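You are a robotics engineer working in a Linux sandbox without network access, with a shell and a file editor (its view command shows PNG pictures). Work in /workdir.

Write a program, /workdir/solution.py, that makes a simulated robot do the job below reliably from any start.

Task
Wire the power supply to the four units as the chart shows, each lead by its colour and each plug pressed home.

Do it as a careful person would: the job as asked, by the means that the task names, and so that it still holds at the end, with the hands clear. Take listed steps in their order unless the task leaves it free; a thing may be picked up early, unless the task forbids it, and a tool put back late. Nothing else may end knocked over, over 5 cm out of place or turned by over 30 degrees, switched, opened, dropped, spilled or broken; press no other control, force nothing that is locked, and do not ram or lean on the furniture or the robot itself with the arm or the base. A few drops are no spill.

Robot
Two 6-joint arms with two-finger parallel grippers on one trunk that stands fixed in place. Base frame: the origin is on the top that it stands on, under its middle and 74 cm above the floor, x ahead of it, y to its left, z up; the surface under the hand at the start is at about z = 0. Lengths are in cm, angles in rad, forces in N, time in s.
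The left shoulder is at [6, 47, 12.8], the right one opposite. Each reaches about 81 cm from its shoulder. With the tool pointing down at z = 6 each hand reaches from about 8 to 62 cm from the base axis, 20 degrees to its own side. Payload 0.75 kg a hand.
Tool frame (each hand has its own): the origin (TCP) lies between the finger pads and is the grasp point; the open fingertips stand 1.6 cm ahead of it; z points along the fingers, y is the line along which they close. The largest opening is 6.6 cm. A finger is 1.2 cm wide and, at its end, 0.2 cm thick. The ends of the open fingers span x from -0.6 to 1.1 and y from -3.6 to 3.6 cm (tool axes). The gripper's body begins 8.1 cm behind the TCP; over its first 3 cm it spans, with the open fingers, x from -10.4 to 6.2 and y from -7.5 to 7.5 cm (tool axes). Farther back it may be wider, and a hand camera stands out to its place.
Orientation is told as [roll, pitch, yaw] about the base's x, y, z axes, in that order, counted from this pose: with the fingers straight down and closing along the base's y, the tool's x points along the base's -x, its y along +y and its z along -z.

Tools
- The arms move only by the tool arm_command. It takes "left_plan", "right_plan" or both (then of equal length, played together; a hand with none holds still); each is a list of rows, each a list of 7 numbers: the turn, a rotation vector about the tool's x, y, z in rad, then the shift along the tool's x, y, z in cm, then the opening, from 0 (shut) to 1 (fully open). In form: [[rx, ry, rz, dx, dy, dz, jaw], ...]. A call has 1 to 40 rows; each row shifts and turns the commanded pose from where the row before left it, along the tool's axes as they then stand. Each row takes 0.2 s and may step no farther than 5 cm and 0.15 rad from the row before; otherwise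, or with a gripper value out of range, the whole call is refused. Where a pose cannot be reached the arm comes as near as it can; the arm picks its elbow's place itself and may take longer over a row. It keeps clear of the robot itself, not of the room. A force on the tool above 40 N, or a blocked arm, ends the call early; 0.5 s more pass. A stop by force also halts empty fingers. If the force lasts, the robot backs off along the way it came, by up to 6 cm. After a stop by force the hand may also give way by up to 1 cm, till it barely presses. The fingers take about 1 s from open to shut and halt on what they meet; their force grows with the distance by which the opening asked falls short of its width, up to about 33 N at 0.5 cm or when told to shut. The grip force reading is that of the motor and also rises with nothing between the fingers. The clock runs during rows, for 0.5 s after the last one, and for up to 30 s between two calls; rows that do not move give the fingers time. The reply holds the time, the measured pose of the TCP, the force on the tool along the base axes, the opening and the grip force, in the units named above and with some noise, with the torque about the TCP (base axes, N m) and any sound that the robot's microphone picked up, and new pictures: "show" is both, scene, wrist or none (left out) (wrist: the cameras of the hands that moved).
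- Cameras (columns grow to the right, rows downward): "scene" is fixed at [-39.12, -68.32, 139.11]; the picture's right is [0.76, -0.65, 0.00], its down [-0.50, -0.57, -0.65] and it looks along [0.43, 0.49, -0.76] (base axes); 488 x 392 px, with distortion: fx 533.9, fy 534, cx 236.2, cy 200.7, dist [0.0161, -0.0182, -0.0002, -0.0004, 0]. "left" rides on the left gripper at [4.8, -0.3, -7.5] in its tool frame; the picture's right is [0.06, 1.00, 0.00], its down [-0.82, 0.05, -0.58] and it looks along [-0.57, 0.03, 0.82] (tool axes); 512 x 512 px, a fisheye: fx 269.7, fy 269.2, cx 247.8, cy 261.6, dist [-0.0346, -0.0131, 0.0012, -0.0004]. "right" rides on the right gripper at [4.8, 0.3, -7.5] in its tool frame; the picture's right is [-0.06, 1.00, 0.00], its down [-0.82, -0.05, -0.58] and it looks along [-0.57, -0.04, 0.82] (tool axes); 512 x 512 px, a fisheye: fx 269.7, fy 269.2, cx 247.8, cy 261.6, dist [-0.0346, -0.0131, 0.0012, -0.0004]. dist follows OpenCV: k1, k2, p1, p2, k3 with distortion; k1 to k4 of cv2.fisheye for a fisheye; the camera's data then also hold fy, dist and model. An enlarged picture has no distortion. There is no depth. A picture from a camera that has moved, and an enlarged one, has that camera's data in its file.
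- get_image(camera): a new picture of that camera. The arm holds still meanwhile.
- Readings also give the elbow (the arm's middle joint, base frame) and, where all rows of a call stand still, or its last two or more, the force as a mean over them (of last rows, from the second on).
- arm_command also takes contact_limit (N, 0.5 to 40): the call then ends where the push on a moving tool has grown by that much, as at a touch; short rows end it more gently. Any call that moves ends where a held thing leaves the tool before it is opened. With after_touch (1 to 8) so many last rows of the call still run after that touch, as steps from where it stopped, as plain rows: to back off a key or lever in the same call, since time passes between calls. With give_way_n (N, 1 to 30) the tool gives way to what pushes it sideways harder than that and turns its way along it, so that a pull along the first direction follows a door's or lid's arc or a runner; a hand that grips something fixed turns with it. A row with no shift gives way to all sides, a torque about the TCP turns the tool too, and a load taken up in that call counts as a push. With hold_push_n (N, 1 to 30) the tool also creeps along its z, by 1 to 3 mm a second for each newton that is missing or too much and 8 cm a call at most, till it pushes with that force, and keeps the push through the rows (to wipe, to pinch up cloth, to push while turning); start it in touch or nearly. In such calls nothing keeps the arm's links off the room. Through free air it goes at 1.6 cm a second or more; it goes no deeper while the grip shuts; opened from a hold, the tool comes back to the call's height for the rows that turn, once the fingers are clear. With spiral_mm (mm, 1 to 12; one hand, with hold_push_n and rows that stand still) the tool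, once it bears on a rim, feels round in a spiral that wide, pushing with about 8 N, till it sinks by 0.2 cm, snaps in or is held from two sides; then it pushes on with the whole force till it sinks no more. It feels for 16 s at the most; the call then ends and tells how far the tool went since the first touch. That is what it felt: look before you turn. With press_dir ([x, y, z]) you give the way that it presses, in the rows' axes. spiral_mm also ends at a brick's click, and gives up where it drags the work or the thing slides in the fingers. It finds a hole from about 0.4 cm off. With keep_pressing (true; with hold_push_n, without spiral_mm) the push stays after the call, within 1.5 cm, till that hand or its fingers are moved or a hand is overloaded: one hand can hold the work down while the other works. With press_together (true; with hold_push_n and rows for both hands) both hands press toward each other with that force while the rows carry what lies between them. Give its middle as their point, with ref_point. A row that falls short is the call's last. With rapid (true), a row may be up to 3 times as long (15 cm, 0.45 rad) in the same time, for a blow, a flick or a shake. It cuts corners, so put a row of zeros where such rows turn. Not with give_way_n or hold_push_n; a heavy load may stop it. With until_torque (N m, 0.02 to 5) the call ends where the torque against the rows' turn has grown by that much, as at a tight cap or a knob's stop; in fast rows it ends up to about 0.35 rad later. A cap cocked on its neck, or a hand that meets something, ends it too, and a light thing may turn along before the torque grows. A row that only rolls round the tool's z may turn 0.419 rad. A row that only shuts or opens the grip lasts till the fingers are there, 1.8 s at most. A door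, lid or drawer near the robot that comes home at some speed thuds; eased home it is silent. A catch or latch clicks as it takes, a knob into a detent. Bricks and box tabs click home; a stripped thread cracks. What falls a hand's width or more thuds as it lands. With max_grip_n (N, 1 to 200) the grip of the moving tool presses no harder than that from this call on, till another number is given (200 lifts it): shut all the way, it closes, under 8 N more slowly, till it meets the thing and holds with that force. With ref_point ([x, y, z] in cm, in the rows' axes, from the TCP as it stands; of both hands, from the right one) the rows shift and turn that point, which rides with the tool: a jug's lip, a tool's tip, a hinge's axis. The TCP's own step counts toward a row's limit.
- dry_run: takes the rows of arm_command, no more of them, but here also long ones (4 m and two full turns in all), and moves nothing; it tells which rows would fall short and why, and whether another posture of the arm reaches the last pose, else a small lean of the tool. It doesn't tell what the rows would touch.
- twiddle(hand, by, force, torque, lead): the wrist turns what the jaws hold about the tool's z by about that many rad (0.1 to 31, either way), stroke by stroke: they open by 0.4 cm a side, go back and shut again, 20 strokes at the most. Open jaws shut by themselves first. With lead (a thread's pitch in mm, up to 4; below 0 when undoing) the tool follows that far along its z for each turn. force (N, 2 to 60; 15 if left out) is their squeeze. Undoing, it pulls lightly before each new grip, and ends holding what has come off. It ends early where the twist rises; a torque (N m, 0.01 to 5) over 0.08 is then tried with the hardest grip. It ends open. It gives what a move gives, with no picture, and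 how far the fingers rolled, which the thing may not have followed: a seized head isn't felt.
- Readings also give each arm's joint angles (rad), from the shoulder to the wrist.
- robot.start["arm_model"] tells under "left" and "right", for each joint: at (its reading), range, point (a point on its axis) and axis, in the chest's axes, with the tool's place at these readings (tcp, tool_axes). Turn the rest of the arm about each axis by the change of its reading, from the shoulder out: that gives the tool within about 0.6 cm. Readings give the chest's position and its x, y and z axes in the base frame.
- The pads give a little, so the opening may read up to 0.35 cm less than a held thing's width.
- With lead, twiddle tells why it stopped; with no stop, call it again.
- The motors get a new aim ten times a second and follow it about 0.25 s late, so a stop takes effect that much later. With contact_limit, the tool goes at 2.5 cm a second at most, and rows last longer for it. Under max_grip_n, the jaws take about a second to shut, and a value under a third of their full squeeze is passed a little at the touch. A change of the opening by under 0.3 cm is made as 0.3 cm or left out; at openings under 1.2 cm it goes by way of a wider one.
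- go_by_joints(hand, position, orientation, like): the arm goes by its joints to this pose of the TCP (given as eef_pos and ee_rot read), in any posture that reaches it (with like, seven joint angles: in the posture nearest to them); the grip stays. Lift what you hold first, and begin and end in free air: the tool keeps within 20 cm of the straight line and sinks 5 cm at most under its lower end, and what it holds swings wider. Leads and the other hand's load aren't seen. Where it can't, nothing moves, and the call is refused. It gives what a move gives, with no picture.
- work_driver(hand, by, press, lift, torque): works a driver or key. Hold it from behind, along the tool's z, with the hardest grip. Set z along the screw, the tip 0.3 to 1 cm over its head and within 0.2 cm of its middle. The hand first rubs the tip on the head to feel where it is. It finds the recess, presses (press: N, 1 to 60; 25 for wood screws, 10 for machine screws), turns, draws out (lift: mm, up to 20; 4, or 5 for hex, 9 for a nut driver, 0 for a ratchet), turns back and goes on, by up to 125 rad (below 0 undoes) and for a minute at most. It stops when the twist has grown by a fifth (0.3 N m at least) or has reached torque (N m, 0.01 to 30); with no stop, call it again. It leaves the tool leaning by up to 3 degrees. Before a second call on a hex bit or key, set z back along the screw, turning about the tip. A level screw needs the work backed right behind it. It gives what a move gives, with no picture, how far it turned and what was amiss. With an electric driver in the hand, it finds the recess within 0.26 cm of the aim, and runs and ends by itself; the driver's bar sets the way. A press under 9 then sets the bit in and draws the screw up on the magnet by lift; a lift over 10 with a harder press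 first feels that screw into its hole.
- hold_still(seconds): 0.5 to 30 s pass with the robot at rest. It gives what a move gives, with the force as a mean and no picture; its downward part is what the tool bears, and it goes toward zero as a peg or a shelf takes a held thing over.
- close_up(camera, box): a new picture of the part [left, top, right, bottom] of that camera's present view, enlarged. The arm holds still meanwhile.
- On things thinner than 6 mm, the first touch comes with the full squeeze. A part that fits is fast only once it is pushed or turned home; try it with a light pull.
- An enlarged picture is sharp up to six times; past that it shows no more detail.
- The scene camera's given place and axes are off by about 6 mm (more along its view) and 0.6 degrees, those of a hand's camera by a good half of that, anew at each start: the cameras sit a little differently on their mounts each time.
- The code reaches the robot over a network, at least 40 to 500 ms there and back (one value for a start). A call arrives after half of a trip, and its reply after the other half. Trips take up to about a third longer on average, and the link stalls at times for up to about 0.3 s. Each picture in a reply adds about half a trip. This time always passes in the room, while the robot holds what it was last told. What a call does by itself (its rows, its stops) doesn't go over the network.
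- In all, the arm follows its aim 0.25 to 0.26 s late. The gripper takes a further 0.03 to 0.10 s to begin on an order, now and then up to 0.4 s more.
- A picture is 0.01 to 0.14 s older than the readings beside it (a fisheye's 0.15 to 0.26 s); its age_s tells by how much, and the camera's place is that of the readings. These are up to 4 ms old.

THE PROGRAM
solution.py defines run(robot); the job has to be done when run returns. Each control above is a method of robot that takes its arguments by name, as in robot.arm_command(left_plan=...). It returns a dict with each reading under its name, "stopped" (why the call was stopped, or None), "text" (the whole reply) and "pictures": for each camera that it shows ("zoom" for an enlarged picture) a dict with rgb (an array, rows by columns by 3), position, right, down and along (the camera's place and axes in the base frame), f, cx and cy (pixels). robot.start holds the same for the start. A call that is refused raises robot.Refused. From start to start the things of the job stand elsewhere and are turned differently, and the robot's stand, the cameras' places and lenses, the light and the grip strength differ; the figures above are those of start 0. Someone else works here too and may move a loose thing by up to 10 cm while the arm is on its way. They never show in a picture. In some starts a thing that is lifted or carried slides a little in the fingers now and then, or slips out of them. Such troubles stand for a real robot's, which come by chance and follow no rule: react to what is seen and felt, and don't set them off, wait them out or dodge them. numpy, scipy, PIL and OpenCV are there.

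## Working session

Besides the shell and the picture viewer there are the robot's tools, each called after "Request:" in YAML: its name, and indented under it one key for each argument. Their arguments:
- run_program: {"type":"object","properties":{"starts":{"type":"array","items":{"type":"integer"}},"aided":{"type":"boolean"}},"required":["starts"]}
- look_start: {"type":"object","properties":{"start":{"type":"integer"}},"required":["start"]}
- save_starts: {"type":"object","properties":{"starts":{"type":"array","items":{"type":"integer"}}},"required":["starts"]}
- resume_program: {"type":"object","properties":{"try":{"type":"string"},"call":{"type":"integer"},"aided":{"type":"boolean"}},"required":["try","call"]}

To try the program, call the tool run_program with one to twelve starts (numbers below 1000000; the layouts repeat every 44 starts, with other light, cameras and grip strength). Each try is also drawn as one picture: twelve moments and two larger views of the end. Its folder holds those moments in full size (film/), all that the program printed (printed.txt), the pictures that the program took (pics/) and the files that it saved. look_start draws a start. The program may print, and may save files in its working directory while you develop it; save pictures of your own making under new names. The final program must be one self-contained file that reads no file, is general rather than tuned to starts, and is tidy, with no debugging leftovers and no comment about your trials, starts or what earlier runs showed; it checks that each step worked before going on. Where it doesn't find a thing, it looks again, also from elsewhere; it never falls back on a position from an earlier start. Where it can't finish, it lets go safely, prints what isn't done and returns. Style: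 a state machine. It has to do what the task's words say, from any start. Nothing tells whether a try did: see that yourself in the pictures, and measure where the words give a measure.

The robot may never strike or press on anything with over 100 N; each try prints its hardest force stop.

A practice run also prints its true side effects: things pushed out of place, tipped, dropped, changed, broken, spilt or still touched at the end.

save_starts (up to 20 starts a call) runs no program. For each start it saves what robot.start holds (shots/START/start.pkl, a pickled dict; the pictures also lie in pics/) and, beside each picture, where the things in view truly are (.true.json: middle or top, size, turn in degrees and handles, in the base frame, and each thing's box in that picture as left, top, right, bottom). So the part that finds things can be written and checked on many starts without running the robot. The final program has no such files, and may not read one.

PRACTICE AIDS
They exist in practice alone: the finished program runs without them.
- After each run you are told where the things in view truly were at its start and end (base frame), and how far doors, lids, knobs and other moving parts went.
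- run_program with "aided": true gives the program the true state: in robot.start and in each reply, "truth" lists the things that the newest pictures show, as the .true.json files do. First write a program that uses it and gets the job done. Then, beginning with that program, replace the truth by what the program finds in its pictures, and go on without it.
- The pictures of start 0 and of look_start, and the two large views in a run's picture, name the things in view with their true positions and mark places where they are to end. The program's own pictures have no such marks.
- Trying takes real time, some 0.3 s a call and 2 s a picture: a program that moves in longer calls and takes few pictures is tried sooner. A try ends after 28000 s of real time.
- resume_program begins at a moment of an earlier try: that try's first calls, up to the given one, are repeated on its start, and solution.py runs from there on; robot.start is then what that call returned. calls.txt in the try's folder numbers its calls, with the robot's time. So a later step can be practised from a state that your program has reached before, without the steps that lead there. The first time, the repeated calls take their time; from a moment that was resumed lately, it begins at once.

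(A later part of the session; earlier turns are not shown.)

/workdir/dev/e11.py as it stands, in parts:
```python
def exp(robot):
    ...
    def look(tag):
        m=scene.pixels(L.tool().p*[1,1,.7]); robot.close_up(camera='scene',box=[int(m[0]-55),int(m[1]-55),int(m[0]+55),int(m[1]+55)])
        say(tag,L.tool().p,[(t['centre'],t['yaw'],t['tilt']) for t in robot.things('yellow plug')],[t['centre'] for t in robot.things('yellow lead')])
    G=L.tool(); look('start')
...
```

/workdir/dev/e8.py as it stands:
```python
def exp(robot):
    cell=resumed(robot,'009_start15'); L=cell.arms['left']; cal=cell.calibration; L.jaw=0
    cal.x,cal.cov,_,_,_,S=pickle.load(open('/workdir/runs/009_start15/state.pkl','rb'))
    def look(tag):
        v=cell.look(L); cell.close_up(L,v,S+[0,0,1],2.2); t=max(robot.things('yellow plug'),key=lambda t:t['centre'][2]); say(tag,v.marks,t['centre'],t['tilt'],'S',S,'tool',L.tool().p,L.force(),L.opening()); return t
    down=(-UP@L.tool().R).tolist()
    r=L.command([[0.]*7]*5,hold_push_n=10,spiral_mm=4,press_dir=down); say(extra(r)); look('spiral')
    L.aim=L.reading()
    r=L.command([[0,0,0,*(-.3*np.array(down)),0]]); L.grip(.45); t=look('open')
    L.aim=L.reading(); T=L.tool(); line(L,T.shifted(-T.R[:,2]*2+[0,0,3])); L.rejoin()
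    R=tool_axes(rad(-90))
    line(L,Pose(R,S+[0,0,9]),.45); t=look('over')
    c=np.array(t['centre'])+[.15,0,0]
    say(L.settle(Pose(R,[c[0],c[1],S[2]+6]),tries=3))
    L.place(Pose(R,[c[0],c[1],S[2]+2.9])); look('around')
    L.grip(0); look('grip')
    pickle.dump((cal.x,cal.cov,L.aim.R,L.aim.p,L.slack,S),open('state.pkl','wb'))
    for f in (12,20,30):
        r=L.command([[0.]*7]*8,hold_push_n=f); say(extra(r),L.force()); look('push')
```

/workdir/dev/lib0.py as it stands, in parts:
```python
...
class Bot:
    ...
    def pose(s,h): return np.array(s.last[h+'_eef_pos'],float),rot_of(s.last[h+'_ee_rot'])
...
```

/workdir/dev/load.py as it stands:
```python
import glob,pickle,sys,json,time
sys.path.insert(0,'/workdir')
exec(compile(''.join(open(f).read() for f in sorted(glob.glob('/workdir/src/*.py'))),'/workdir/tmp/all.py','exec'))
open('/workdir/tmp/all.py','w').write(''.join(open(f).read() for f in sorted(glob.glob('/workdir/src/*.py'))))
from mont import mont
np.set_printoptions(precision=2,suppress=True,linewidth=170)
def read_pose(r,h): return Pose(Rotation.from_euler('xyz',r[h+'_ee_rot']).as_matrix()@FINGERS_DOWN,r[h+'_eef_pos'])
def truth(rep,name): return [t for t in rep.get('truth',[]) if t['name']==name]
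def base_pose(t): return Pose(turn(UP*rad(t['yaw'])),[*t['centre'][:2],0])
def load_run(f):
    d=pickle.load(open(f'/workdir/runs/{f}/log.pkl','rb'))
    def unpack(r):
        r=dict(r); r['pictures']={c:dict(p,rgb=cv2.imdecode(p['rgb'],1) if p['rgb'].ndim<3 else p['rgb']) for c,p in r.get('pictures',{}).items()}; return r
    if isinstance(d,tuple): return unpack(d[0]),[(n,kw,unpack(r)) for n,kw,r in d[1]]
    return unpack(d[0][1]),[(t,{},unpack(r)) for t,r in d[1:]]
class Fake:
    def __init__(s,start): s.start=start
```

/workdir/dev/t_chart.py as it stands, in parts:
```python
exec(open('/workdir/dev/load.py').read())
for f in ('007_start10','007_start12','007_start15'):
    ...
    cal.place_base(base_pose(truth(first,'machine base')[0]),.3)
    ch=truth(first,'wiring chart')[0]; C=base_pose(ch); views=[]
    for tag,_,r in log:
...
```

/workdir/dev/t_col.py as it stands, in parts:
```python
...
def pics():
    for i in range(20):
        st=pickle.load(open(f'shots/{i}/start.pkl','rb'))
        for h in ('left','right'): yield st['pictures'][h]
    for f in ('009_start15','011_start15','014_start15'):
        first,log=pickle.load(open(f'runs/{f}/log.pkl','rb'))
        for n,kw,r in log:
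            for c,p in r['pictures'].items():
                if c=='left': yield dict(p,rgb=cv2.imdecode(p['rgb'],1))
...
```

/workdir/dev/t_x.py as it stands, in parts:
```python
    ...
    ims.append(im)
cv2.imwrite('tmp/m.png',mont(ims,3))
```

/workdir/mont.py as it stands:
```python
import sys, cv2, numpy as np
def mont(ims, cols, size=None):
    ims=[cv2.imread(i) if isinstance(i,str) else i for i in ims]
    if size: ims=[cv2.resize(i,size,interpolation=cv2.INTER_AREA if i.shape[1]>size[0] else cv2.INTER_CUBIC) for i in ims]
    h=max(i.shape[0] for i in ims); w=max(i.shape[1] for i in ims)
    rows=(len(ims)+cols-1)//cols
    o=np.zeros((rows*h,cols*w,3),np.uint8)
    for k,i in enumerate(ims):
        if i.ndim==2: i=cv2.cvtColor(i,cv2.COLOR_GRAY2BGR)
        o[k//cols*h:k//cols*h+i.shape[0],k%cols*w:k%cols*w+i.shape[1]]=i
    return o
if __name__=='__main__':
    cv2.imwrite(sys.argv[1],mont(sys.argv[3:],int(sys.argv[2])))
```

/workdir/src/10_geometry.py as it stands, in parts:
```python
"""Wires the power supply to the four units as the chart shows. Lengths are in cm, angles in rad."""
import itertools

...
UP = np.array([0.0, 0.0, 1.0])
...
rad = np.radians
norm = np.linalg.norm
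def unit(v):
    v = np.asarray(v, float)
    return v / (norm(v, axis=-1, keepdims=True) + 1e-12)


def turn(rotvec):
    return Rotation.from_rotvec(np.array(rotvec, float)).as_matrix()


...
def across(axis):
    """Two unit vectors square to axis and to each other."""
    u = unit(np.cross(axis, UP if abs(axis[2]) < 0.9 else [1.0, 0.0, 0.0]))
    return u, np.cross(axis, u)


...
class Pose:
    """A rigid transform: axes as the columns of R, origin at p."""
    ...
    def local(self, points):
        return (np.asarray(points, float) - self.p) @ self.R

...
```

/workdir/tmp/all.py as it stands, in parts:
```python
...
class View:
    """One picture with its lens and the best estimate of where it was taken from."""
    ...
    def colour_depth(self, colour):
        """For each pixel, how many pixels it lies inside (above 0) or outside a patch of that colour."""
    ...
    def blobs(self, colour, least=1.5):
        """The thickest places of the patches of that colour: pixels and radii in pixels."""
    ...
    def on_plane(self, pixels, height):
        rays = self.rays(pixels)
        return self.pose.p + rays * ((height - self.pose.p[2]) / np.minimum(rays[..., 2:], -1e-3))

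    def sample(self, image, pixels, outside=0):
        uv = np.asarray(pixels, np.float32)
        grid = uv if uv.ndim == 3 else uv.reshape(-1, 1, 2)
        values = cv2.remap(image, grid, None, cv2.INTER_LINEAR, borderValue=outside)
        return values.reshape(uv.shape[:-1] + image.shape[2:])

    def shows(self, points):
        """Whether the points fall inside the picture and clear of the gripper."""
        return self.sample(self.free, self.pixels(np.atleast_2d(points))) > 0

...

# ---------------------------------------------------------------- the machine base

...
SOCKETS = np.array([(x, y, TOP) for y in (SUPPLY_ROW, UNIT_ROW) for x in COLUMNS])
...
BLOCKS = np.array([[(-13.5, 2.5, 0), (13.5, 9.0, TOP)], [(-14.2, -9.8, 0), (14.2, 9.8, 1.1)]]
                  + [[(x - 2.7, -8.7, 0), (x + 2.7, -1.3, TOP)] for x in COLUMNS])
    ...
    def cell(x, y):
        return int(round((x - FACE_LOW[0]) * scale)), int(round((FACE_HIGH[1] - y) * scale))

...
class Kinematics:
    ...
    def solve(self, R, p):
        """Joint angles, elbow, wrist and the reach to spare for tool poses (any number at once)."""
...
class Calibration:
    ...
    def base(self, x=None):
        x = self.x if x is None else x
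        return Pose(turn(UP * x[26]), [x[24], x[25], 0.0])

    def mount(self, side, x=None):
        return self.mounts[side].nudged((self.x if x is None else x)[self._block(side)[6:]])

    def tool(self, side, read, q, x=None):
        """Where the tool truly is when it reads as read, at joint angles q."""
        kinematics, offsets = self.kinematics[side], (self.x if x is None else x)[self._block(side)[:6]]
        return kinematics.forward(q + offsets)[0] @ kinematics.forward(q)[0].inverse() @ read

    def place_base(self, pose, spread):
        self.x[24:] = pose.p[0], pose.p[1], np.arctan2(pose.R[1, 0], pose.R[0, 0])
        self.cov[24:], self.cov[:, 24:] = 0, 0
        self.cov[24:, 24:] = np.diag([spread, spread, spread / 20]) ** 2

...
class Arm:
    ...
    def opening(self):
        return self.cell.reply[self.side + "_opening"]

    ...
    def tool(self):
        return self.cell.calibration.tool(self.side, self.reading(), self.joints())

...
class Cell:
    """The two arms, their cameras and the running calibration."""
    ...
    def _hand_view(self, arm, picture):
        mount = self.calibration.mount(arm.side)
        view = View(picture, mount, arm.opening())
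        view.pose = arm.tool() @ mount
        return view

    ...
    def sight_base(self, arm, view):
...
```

```bash
cd /workdir; cat > src/35_chart.py <<'EOF'


# ---------------------------------------------------------------- the chart

# Its own frame is laid out like the base's. Each dot stands for the socket of the same number.
CHART_DOTS = np.array([(x, y, z) for y, z in ((0.6, 18.2), (-6.15, 6.0)) for x in (-14.1, -4.7, 4.7, 14.1)])
DOT_SPACING = 9.4
CHART_FRONT, CHART_BACK, CHART_HALF_WIDTH, CHART_HEIGHT, CHART_LEAN = -9.7, 9.7, 21.0, 26.5, rad(61)


def find_chart(views):
    """The chart's pose and the colour of each dot that was seen; None if the views do not show it."""
    spots = [(view.pose.p, view.rays(pixel), radius / view.focal[0], colour)
             for view in views for colour in HUES for pixel, radius in zip(*view.blobs(colour))]
    if len(spots) < 5:
        return None
    eyes, rays, sizes, colours = (np.array(column) for column in zip(*spots))

    def misses(x):
        to_dots = Pose(turn(UP * x[2]), [x[0], x[1], 0])(CHART_DOTS) - eyes[:, None]
        radius = sizes[:, None] * norm(to_dots, axis=2)
        off = np.cross(to_dots, rays[:, None])
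        return off, np.where((radius > 0.5) & (radius < 1.2), norm(off, axis=2), np.inf)

    reach = (CHART_DOTS[4, 2] - eyes[:, 2]) / np.minimum(rays[:, 2], -1e-3)
    lower = (eyes + rays * reach[:, None])[(sizes * reach > 0.5) & (sizes * reach < 1.2), :2]
    best, most = None, 0
    for a, b in itertools.permutations(lower, 2):
        steps = round(norm(b - a) / DOT_SPACING)
        along = unit(b - a)
        back = np.array([-along[1], along[0]])
        if 1 <= steps <= 3 and abs(norm(b - a) - steps * DOT_SPACING) < 1.5 and back @ a > 0:
            for first in CHART_DOTS[4:8 - steps]:
                x = np.r_[a - first[0] * along - first[1] * back, np.arctan2(along[1], along[0])]
                fits = np.clip(1 - (misses(x)[1].min(axis=0) / 2.5) ** 2, 0, 1).sum()
                if fits > most:
                    best, most = x, fits
    if most < 4:
        return None
    for within in (2.2, 1.3):
        near = misses(best)[1] < within
        if near.any(axis=0).sum() < 5:
            return None
        best = least_squares(lambda x: misses(x)[0][near].ravel(), best, loss="soft_l1", f_scale=0.3).x
    read = {k: Counter(colours[near[:, k]].tolist()).most_common(1)[0][0] for k in range(8) if near[:, k].any()}
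    return Pose(turn(UP * best[2]), [best[0], best[1], 0]), read


def wiring_of(dots):
    """Each colour's supply socket and unit socket; None unless the dots that were read settle all four."""
    wiring = {colour: [] for colour in HUES}
    for row in (range(4), range(4, 8)):
        found = {dots[k]: k for k in row if k in dots}
        if len(found) < max(3, sum(k in dots for k in row)):
            return None
        for colour in HUES:
            wiring[colour].append(found.get(colour, sum(row) - sum(found.values())))
    return wiring
EOF
sed -i 's/^import itertools$/import itertools\nfrom collections import Counter, namedtuple/' src/10_geometry.py
cat > src/40_plug.py <<'EOF'


# ---------------------------------------------------------------- plugs

# Places along a plug are counted from its middle toward the pin.
PIN_TIP, BODY_FRONT, BODY_REAR, RELIEF_END = 2.3, 1.3, -1.3, -2.3
BODY_RADIUS, RIM_RADIUS, CHAMFER, CORD_RADIUS = 0.65, 0.55, 0.1, 0.18
RELIEF_RADII = (0.4, 0.28)
HOME_DEPTH = 0.5


class Plug:
    """A plug's middle and the direction in which its pin points."""

    def __init__(self, centre, axis, score=0.0):
        self.centre, self.axis, self.score = np.array(centre, float), unit(axis), score

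    def at(self, along):
        return self.centre + np.multiply.outer(along, self.axis)

    def moved(self, pose):
        return Plug(pose(self.centre), pose.R @ self.axis, self.score)

    @property
    def tip(self):
        return self.at(PIN_TIP)


def plug_outline(centres, axes, eye):
    """Points on the coloured outline of each plug as seen from eye, and which of them can be trusted."""
    rim = np.array([25, 45, 62, 118, 135, 155])
    along = np.r_[np.tile(np.linspace(BODY_REAR + 0.2, BODY_FRONT - 0.2, 8), 2), [-1.75, -2.1] * 2]
    radii = np.r_[[BODY_RADIUS] * 8, [-BODY_RADIUS] * 8, 0.35, 0.3, -0.35, -0.3]
    c, a = centres[:, None], axes[:, None]
    sight = unit(centres - eye)[:, None]
    facing = np.sum(sight * a, axis=2)
    side = unit(np.cross(a, sight))
    points = [c + along[:, None] * a + radii[:, None] * side]
    trusted = [(along > BODY_REAR) | (np.abs(facing) < 0.7)]
    for sign, end in ((1, BODY_FRONT), (-1, BODY_REAR)):
        sight = unit(c + end * a - eye)
        ahead = sign * unit(a - np.sum(a * sight, axis=2, keepdims=True) * sight)
        outward = np.cos(rad(rim))[:, None] * side + np.sin(rad(rim))[:, None] * ahead
        lengthwise = np.sum(outward * a, axis=2, keepdims=True)
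        radial = outward - lengthwise * a
        on_face = np.abs(lengthwise) * CHAMFER > norm(radial, axis=2, keepdims=True) * (BODY_RADIUS - RIM_RADIUS)
        point = c + np.where(on_face, end, end - sign * CHAMFER) * a \
            + np.where(on_face, RIM_RADIUS, BODY_RADIUS) * unit(radial)
        points.append(point)
        off_middle = np.abs(np.sum((point - c) * side, axis=2))
        trusted.append(off_middle > 0.45 if sign < 0 else (off_middle > 0.3) | (facing > -0.1))
    return np.concatenate(points, axis=1), np.concatenate(trusted, axis=1)


def behind_blocks(base, eye, points):
    """Whether the machine base stands between eye and each point."""
    start = base.local(eye)
    way = (base.local(points) - start)[..., None, None, :] + 1e-9
    cuts = (BLOCKS + [[0.1], [-0.1]] - start) / way
    enter, leave = cuts.min(axis=-2).max(axis=-1), cuts.max(axis=-2).min(axis=-1)
    return np.any((enter < leave) & (enter > 0) & (enter < 1), axis=-1)


class PlugFinder:
    """Fits the plug's shape to the patches of one colour in views of an unchanged scene."""

    def __init__(self, views, colour, base):
        self.views, self.colour, self.base = views, colour, base

    def _seen(self, view, points):
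        return view.shows(points) & ~behind_blocks(self.base, view.pose.p, points)

    def _misses(self, centres, axes):
        """How far each outline point lies from the patch's edge, in units of the expected error."""
        misses = []
        for view in self.views:
            points = plug_outline(centres, axes, view.pose.p)[0]
            pixels = view.pixels(points)
            depth = ndimage.map_coordinates(view.colour_depth(self.colour), np.moveaxis(pixels[..., ::-1], -1, 0),
                                            order=1, mode="nearest") + 0.4
            scale = view.focal[0] / norm(points - view.pose.p, axis=2)
            misses.append(depth / np.hypot(0.6, 0.025 * scale))
        return np.concatenate(misses, axis=1)

    def _usable(self, centres, axes):
        outlines = [plug_outline(centres, axes, view.pose.p) for view in self.views]
        return np.concatenate([trusted & self._seen(view, points)
                               for view, (points, trusted) in zip(self.views, outlines)], axis=1)

    def fit(self, guesses, shift=2.0, swing=1.0, pivot=0.0):
        """Refines the guesses, each trusted to within shift (at its place pivot) and swing."""
        first = np.array([guess.at(pivot) for guess in guesses])
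        axes = np.array([guess.axis for guess in guesses])
        sideways = np.array([across(axis) for axis in axes])
        trust = 1 / np.r_[np.broadcast_to(shift, 3), swing, swing]

        def plugs(x):
            turned = unit(axes + np.einsum("nk,nkj->nj", x[:, 3:], sideways))
            return first + x[:, :3] - pivot * turned, turned

        def residuals(x):
            centres, turned = plugs(x)
            lowest = centres[:, 2] + np.minimum(PIN_TIP * turned[:, 2] - 0.1, -BODY_RADIUS + 0.05)
            return np.c_[self._misses(centres, turned), x * trust, np.minimum(lowest, 0) / 0.15]

        x = np.zeros((len(guesses), 5))
        for softness in (12, 10, 8, 6, 5, 4, 3, 3, 2, 2, 2, 2):
            r = residuals(x)
            slope = np.stack([(residuals(x + 0.02 * step) - r) / 0.02 for step in np.eye(5)], axis=2)
            weight = np.ones_like(r)
            weight[:, :-6] = self._usable(*plugs(x)) / (1 + (r[:, :-6] / softness) ** 2)
            normal = np.einsum("nk,nki,nkj->nij", weight, slope, slope) + np.diag([2, 2, 2, 6, 6])
            step = np.linalg.solve(normal, np.einsum("nk,nki,nk->ni", weight, slope, r)[..., None])[..., 0]
            x -= step / np.maximum(1, np.abs(step / [1, 1, 1, 0.35, 0.35]).max(axis=1, keepdims=True))
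        fitted = [Plug(centre, axis) for centre, axis in zip(*plugs(x))]
        for plug in fitted:
            plug.score = self.score(plug)
        return sorted(fitted, key=lambda plug: -plug.score)

    def score(self, plug):
        """1 where the plug's silhouette and the patches agree in full; 0 or less where they do not."""
        u, v = across(plug.axis)
        angles = np.linspace(0, 2 * np.pi, 16, endpoint=False)[:, None]
        circle = np.cos(angles) * u + np.sin(angles) * v
        body = [(BODY_FRONT, RIM_RADIUS), (BODY_FRONT - CHAMFER, BODY_RADIUS), (BODY_REAR + CHAMFER, BODY_RADIUS),
                (BODY_REAR, RIM_RADIUS)]
        relief = [(BODY_REAR, RELIEF_RADII[0]), (RELIEF_END, RELIEF_RADII[1])]
        cord = [(RELIEF_END, CORD_RADIUS), (RELIEF_END - 0.9, CORD_RADIUS)]
        grid = np.stack(np.meshgrid(*[np.linspace(-3.2, 3.2, 65)] * 2), axis=-1)
        errors, weights = [], []
        for view in self.views:
            sight = plug.centre - view.pose.p
            plane = np.array(across(unit(sight)))
            shape = np.zeros(grid.shape[:2], np.uint8)
            for part in (body, relief, cord):
                rays = np.concatenate([plug.at(along) + radius * circle for along, radius in part]) - view.pose.p
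                flat = (rays @ plane.T) * (sight @ sight / np.maximum(rays @ sight, 1e-3))[:, None]
                corners = np.round(np.clip(flat + 3.2, -50, 50) * 160).astype(np.int32)
                cv2.fillConvexPoly(shape, cv2.convexHull(corners), 1, shift=4)
                if part is relief:
                    solid = shape.copy()
            near = cv2.dilate(solid, cv2.getStructuringElement(cv2.MORPH_ELLIPSE, (11, 11))) > 0
            points = plug.centre + grid[near] @ plane
            seen = self._seen(view, points)
            depth = (view.sample(view.colour_depth(self.colour), view.pixels(points), -9) + 0.4) \
                * norm(sight) / view.focal[0]
            inside = shape[near] > 0
            wrong = np.clip(np.where(inside, -depth - 0.04, depth) / 0.06, 0, 1) * np.where(inside, 1, 1.5)
            errors.append(wrong[seen].sum() / solid.sum())
            weights.append(np.sum(seen & inside) / solid.sum())
        return 1 - (sum(errors) + 0.03) / (sum(weights) + 0.03)

    def search(self, near=None, radius=np.inf):
        """All plugs that the views agree on, the surest first."""
        heights = np.arange(0.65, 9.5, 0.35)
        starts = []
        for view in self.views:
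            for pixel, size in zip(*view.blobs(self.colour)):
                points = np.array([view.on_plane(pixel, height) for height in heights])
                thickness = (size + 0.4) * norm(points - view.pose.p, axis=1) / view.focal[0]
                agreement = -4 * np.abs(thickness - BODY_RADIUS) - 0.02 * heights
                for other in self.views:
                    depth = other.sample(other.colour_depth(self.colour), other.pixels(points), -9)
                    agreement += self._seen(other, points) * np.clip(
                        depth * norm(points - other.pose.p, axis=1) / other.focal[0], -0.6, 0.6)
                k = np.argmax(agreement)
                if 0.38 < thickness[k] < 1.1 and (near is None or norm(points[k] - near) < radius):
                    starts.append((agreement[k], points[k]))
        headings = np.arange(8) * np.pi / 4
        axes = [-UP] + [[np.cos(heading), np.sin(heading), -dip] for heading in headings for dip in (0, 1)]
        tried, plugs = [], []
        for _, start in sorted(starts, key=lambda pair: -pair[0]):
            if len(tried) < 8 and all(norm(start - point) > 1.1 for point in tried + [p.centre for p in plugs]):
                tried.append(start)
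                plugs.append(self.fit([Plug(start, axis) for axis in axes], swing=3.0)[0])
        found = []
        for plug in sorted(plugs, key=lambda plug: -plug.score):
            if plug.score > 0.6 and all(norm(plug.centre - other.centre) > 1.15 for other in found):
                found.append(plug)
        return found
EOF
cat >> dev/load.py <<'EOF'
def draw_plug(view,plug,im=None,colour=None):
    im=view.rgb[...,::-1].copy() if im is None else im
    if colour: im[np.abs(view.colour_depth(colour))<.5]=(255,0,255)
    pts,tr=plug_outline(plug.centre[None],plug.axis[None],view.pose.p)
    for p,t,s in zip(view.pixels(pts[0]),tr[0],view.shows(pts[0])): cv2.circle(im,tuple(np.round(p*16).astype(int).tolist()),20,(0,255,0) if t and s else (0,0,255),-1,cv2.LINE_AA,4)
    for a in (PIN_TIP,RELIEF_END): cv2.circle(im,tuple(np.round(view.pixels(plug.at(a))*16).astype(int).tolist()),30,(255,255,0),-1,cv2.LINE_AA,4)
    return im
def replay_views(f,cell,side='left',learn=True):
    """views of a logged run: list of (index, view, truth, tool)"""
    first,log=load_run(f); out=[]; a=cell.arms[side]; last=None
    for i,(n,kw,r) in enumerate(log):
        if side+'_eef_pos' in r: cell.reply=r
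        for c,p in r['pictures'].items():
            if c==side:
                v=cell._hand_view(a,p); v.marks=cell.sight_base(a,v); last=v
            elif c=='zoom' and kw.get('camera')==side:
                v=View(p,cell.calibration.mount(side),a.opening(),last.light); v.pose=last.pose; v.marks=last.marks
            else: continue
            out.append((i+1,v,r.get('truth',[]),a.tool()))
    return out
EOF
cat > dev/t_plug.py <<'EOF'
exec(open('/workdir/dev/load.py').read())
first,log=load_run('009_start15'); cell=Cell(Fake(first)); cal=cell.calibration
cal.place_base(base_pose(truth(first,'machine base')[0]),.3)
V=replay_views('009_start15',cell)
t=time.time(); r=find_chart([v for _,v,_,_ in V[:4]]); print(r and (r[0].p,r[1],wiring_of(r[1])),time.time()-t,truth(first,'wiring chart')[0]['centre'])
for c in HUES:
    t=time.time(); F=PlugFinder([v for _,v,_,_ in V[:4]],c,cal.base()).search()
    print(c,round(time.time()-t,1),[(p.centre,p.axis,round(p.score,2)) for p in F],[(t['centre'],t['yaw']) for t in truth(first,c+' plug')])
cal.x,cal.cov,*_=pickle.load(open('runs/009_start15/state.pkl','rb'))
V2=replay_views('011_start15',cell)
ims=[]
for i,v,tr,T in V[4:]+V2:
    if v.fisheye: continue
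    t=max([t for t in tr if t['name']=='yellow plug'],key=lambda t:t['centre'][2])
    p=PlugFinder([v],'yellow',cal.base()).fit([Plug(np.array(t['centre'])+[.15,.1,0],-UP)],1,.3)[0]
    print(i,v.marks,p.centre,p.axis,round(p.score,2),'tip',p.tip-cal.base()(SOCKETS[7]),t['centre'],t['tilt'])
    ims.append(draw_plug(v,p,colour='yellow'))
cv2.imwrite('tmp/m.png',mont([ims[k] for k in (0,1,3,4,5,10,11,12,13)],3))
pickle.dump((V,V2,cal.base()),open('tmp/v.pkl','wb'))
EOF
python dev/t_plug.py
```

```text
None 0.8402199745178223 [59.6, 0.1, 13.3]
red 2.1 [(array([31.86, -8.65,  0.53]), array([-0.74,  0.66,  0.11]), np.float64(0.96)), (array([ 29.26, -12.06,   0.48]), array([-0.8 ,  0.6 ,  0.05]), np.float64(0.95)), (array([ 21.06, -42.49,   8.1 ]), array([ 0.17,  0.96, -0.23]), np.float64(0.89)), (array([71.98, -3.46,  0.57]), array([0.46, 0.87, 0.2 ]), np.float64(0.66))] [([31.6, -8.4, 0.7], 53.0), ([29.0, -11.8, 0.7], 53.0)]
blue 2.2 [(array([39.58, 39.78,  0.79]), array([-0.67, -0.67,  0.31]), np.float64(0.81)), (array([37.95, 43.33,  0.96]), array([-0.66, -0.7 ,  0.28]), np.float64(0.79)), (array([54.38, 14.42,  6.59]), array([ 0.43,  0.06, -0.9 ]), np.float64(0.72))] [([37.4, 43.8, 0.7], 110.0), ([38.8, 39.9, 0.7], 110.0)]
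yellow 0.9 [(array([33.21, 32.34,  0.92]), array([-0.98,  0.19, -0.01]), np.float64(0.94)), (array([32.83, 28.31,  0.85]), array([-0.98,  0.03,  0.2 ]), np.float64(0.87)), (array([ 78.68, -15.92,   8.92]), array([ 0.9 , -0.41,  0.14]), np.float64(0.69))] [([32.9, 32.7, 0.7], 81.0), ([32.2, 28.6, 0.7], 81.0)]
green 2.2 [(array([ 18.47, -17.4 ,   0.3 ]), array([-0.94, -0.26, -0.21]), np.float64(0.9)), (array([ 18.57, -13.07,   0.36]), array([-0.96, -0.2 , -0.19]), np.float64(0.88)), (array([53.47,  5.21,  6.48]), array([ 0.49, -0.2 , -0.85]), np.float64(0.74)), (array([ 73.69, -13.65,   0.5 ]), array([ 0.38, -0.92, -0.01]), np.float64(0.69)), (array([ 72.29, -11.57,   0.94]), array([-0.05,  0.92, -0.38]), np.float64(0.66)), (array([71.48, -9.14,  0.56]), array([ 0.07, -0.93,  0.36]), np.float64(0.61))] [([18.6, -12.8, 0.7], 90.0), ([18.6, -16.9, 0.7], 90.0)]
27 10 [30.39  1.33  7.19] [-0.05 -0.02 -1.  ] 0.94 tip [0.11 0.27 0.3 ] [29.9, 1.2, 7.3] 1
30 0 [30.27  1.34  6.89] [-0.03 -0.01 -1.  ] 0.93 tip [ 0.05  0.31 -0.01] [29.9, 1.3, 6.9] 1
33 0 [30.42  1.    6.7 ] [-0.08 -0.01 -1.  ] 0.95 tip [ 0.1  -0.04 -0.19] [29.9, 0.9, 6.7] 1
37 7 [30.43  1.03  6.63] [-0.05 -0.01 -1.  ] 0.95 tip [ 0.16 -0.02 -0.27] [29.9, 0.9, 6.7] 1
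48 10 [30.24  0.53  6.53] [-0.04  0.16 -0.99] 0.96 tip [ 0.   -0.13 -0.34] [30.0, 0.5, 6.7] 10
52 8 [30.25  0.37  6.4 ] [-0.04  0.2  -0.98] 0.96 tip [ 0.01 -0.2  -0.46] [30.0, 0.4, 6.7] 14
55 8 [30.15  0.2   6.6 ] [ 0.  0. -1.] 0.28 tip [-0.   -0.81 -0.3 ] [30.0, 0.1, 6.6] 21
58 6 [33.88  0.29  2.39] [-0. -0. -1.] 0.0 tip [ 3.73 -0.73 -4.51] [33.8, 0.1, 1.7] 93
61 6 [33.91  0.26  2.36] [-0. -0. -1.] 0.0 tip [ 3.75 -0.76 -4.54] [33.8, 0.1, 1.7] 93
64 6 [33.91  0.26  2.36] [-0. -0. -1.] 0.0 tip [ 3.75 -0.76 -4.54] [33.8, 0.1, 1.7] 93
4 0 [30.19  1.02  6.38] [ 0.09 -0.03 -1.  ] 0.95 tip [ 0.24 -0.06 -0.51] [30.0, 1.0, 6.4] 3
8 0 [30.39  0.99  6.4 ] [-0.03 -0.02 -1.  ] 0.96 tip [ 0.17 -0.07 -0.5 ] [30.0, 1.0, 6.4] 3
13 11 [30.29  0.94  6.04] [-0.05 -0.04 -1.  ] 0.92 tip [ 0.03 -0.17 -0.86] [30.0, 0.9, 6.4] 3
19 6 [30.27  0.88  6.17] [-0.05 -0.   -1.  ] 0.96 tip [ 0.02 -0.14 -0.73] [30.0, 0.9, 6.4] 2
22 7 [30.13  0.9   6.18] [ 0.01  0.01 -1.  ] 0.96 tip [-0.   -0.09 -0.72] [29.9, 0.9, 6.4] 1
25 7 [30.15  0.77  6.02] [ 0.01  0.05 -1.  ] 0.96 tip [ 0.02 -0.12 -0.87] [29.9, 0.8, 6.4] 2
28 7 [30.18  0.8   6.24] [-0.02  0.09 -1.  ] 0.96 tip [-0.01 -0.01 -0.65] [29.9, 0.8, 6.4] 4
31 5 [30.16  0.94  6.5 ] [-0.02  0.05 -1.  ] 0.95 tip [-0.05  0.05 -0.39] [29.9, 0.7, 6.3] 5
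```

View /workdir/tmp/m.png

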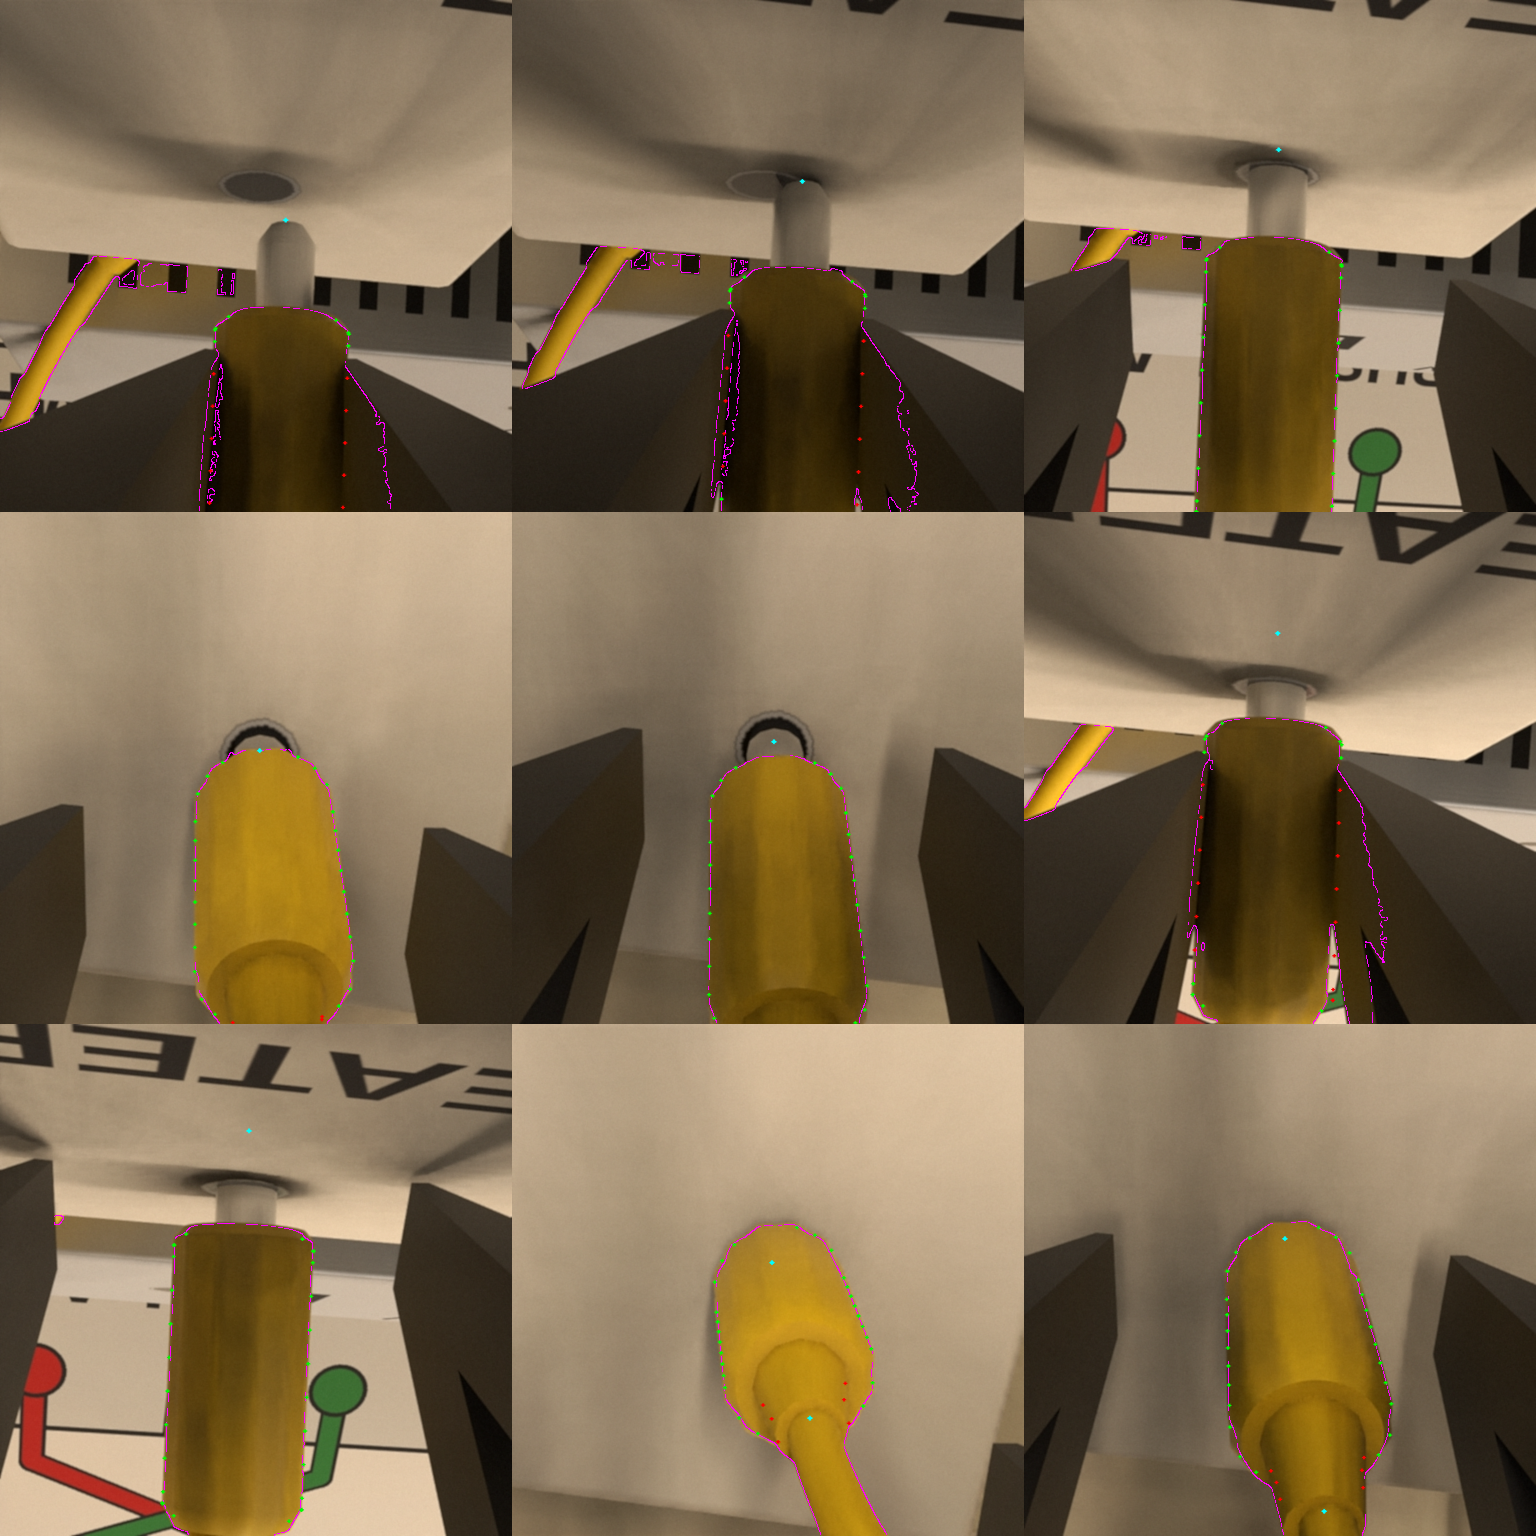

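```bash
cd /workdir; cat > dev/t_dim.py <<'EOF'
exec(open('/workdir/dev/load.py').read())
V,V2,base=pickle.load(open('tmp/v.pkl','rb'))
S=base(SOCKETS[7])
for name,views,c in (('011',[v for i,v,_,_ in V2 if i in (7,8,12,13,18,19)],[30.1,1,6.4]),('009',[v for i,v,_,_ in V if i in (47,48,51,52)],[30.1,.5,6.6])):
  for R in (.62,.635,.65):
    for Lb in (2.5,2.6,2.7):
        BODY_RADIUS=R; RIM_RADIUS=R-.1; BODY_REAR=1.3-Lb
        F=PlugFinder(views,'yellow',base); p=F.fit([Plug(c,-UP)],1,.3)[0]; p=F.fit([p],1,.3)[0]
        m=F._misses(p.centre[None],p.axis[None])[F._usable(p.centre[None],p.axis[None])]
        print(name,R,Lb,p.tip-S,p.axis,np.mean(np.log1p((m/2)**2)).round(3),m.mean().round(2))
EOF
python dev/t_dim.py
```

```text
011 0.62 2.5 [-0.   -0.06 -0.55] [-0.05 -0.02 -1.  ] 0.19 0.43
011 0.62 2.6 [ 0.   -0.06 -0.55] [-0.05 -0.02 -1.  ] 0.172 0.27
011 0.62 2.7 [ 0.01 -0.07 -0.57] [-0.05 -0.02 -1.  ] 0.179 0.08
011 0.635 2.5 [ 0.01 -0.08 -0.53] [-0.05 -0.02 -1.  ] 0.159 0.02
011 0.635 2.6 [ 0.01 -0.08 -0.55] [-0.05 -0.02 -1.  ] 0.157 -0.14
011 0.635 2.7 [ 0.01 -0.08 -0.57] [-0.05 -0.02 -1.  ] 0.186 -0.34
011 0.65 2.5 [ 0.02 -0.09 -0.53] [-0.04 -0.03 -1.  ] 0.202 -0.43
011 0.65 2.6 [ 0.02 -0.09 -0.55] [-0.04 -0.03 -1.  ] 0.216 -0.58
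011 0.65 2.7 [ 0.02 -0.1  -0.57] [-0.05 -0.03 -1.  ] 0.262 -0.76
009 0.62 2.5 [-0.02  0.07  0.04] [-0.04  0.18 -0.98] 0.076 0.05
009 0.62 2.6 [-0.02 -0.02 -0.01] [-0.03  0.13 -0.99] 0.077 -0.01
009 0.62 2.7 [-0.01 -0.08 -0.04] [-0.03  0.09 -1.  ] 0.089 -0.08
009 0.635 2.5 [-0.02 -0.01 -0.1 ] [-0.04  0.18 -0.98] 0.085 -0.04
009 0.635 2.6 [-0.01 -0.1  -0.18] [-0.04  0.14 -0.99] 0.089 -0.03
009 0.635 2.7 [-0.   -0.17 -0.29] [-0.03  0.11 -0.99] 0.098 0.01
009 0.65 2.5 [-0.01 -0.09 -0.3 ] [-0.04  0.2  -0.98] 0.106 0.0
009 0.65 2.6 [-0.   -0.18 -0.38] [-0.04  0.16 -0.99] 0.103 -0.01
009 0.65 2.7 [ 0.   -0.25 -0.42] [-0.03  0.11 -0.99] 0.111 -0.08
```

```bash
cd /workdir; sed -i 's/^PIN_TIP, BODY_FRONT, BODY_REAR, RELIEF_END = .*/PIN_TIP, BODY_FRONT, BODY_REAR, RELIEF_END = 2.3, 1.3, -1.26, -2.3/; s/^BODY_RADIUS, RIM_RADIUS, CHAMFER, CORD_RADIUS = .*/BODY_RADIUS, RIM_RADIUS, CHAMFER, CORD_RADIUS = 0.633, 0.54, 0.1, 0.18/' src/40_plug.py
cat > src/60_room.py <<'EOF'


# ---------------------------------------------------------------- what the hand must keep clear of

# Balls that fill the hand: x, y, z in tool axes and radius. A finger's y counts from its pad.
FINGER_BALLS = np.array([(x, y, z, r) for xs, y, z, r in (((-0.3, 0.45), 0.05, 1.3, 0.3), ((-0.45, 0.6), 0.2, 0.45, 0.45),
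                                                         ((-0.7, 0.7), 0.35, -0.6, 0.65), ((-1.0, 0.9), 0.65, -2.0, 0.9),
                                                         ((-1.4, 1.2), 1.3, -3.9, 1.25), ((-0.7, 0.6), 1.6, -6.0, 1.4))
                         for x in xs])
HAND_BALLS = np.array([(x, y, -8.25, 1.35) for x in (-2.2, 1.4) for y in np.linspace(-6.3, 6.3, 7)]
                      + [(5.0, 0, -8.0, 1.6), (3.3, 0, -9.2, 1.1), (-4.5, 0, -11.0, 1.6)]
                      + [(x, y, z, 1.9) for x, z in ((-9.2, -11.2), (-7.0, -12.3)) for y in (-0.9, 0.9)]
                      + [(0, 0, -11.5, 3.3), (0, 0, -15.5, 3.3), (0, 0, -20.0, 4.0)])
EOF
cat > dev/t_x.py <<'EOF'
exec(open('/workdir/dev/load.py').read())
ims=[]
def ring(im,v,c,r,z,k):
    a=np.linspace(0,6.3,40); P=np.c_[c[0]+r*np.cos(a),c[1]+r*np.sin(a),a*0+z]; cv2.polylines(im,[np.round((v.pixels(P)+.5)*k-.5).astype(np.int32)],False,(0,255,0),1)
for i in (1,5,13,17):
    st=pickle.load(open(f'shots/{i}/start.pkl','rb')); v=View(st['pictures']['scene']); k=1.8
    im=cv2.resize((255*(v.rgb[...,::-1]/255)**.7).astype(np.uint8),None,fx=k,fy=k,interpolation=cv2.INTER_CUBIC)
    for r,z in ((5.5,0),(5.5,4),(4,10),(2.5,20),(2.5,40)): ring(im,v,(0,0),r,z,k)
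    for s in (47,-47):
        for r,z in ((11,0),(7,2),(7,8)): ring(im,v,(6,s),r,z,k)
    ims.append(im)
cv2.imwrite('tmp/m.png',mont(ims,2))
first,log=load_run('007_start15'); ims=[]
for tag,_,r in log:
    if 'left_eef_pos' in r: last=r
    if tag=='side':
        for c,p in r['pictures'].items():
            if c=='zoom':
                v=View(p); im=(255*(v.rgb[...,::-1]/255)**.6).astype(np.uint8); T=read_pose(last,'left'); w=last['left_opening']
                B=np.vstack([(FINGER_BALLS+[0,w/2,0,0])*[1,s,1,1] for s in (1,-1)]+[HAND_BALLS]); P=T(B[:,:3])
                for q,rr,d in zip(v.pixels(P),B[:,3],v.pose.local(P)[:,2]): cv2.circle(im,tuple(q.astype(int).tolist()),int(rr*v.focal[0]/d),(0,255,0),1)
                ims.append(im)
cv2.imwrite('tmp/m2.png',mont(ims,2))
EOF
python dev/t_x.py
```

```text
(no output)
```

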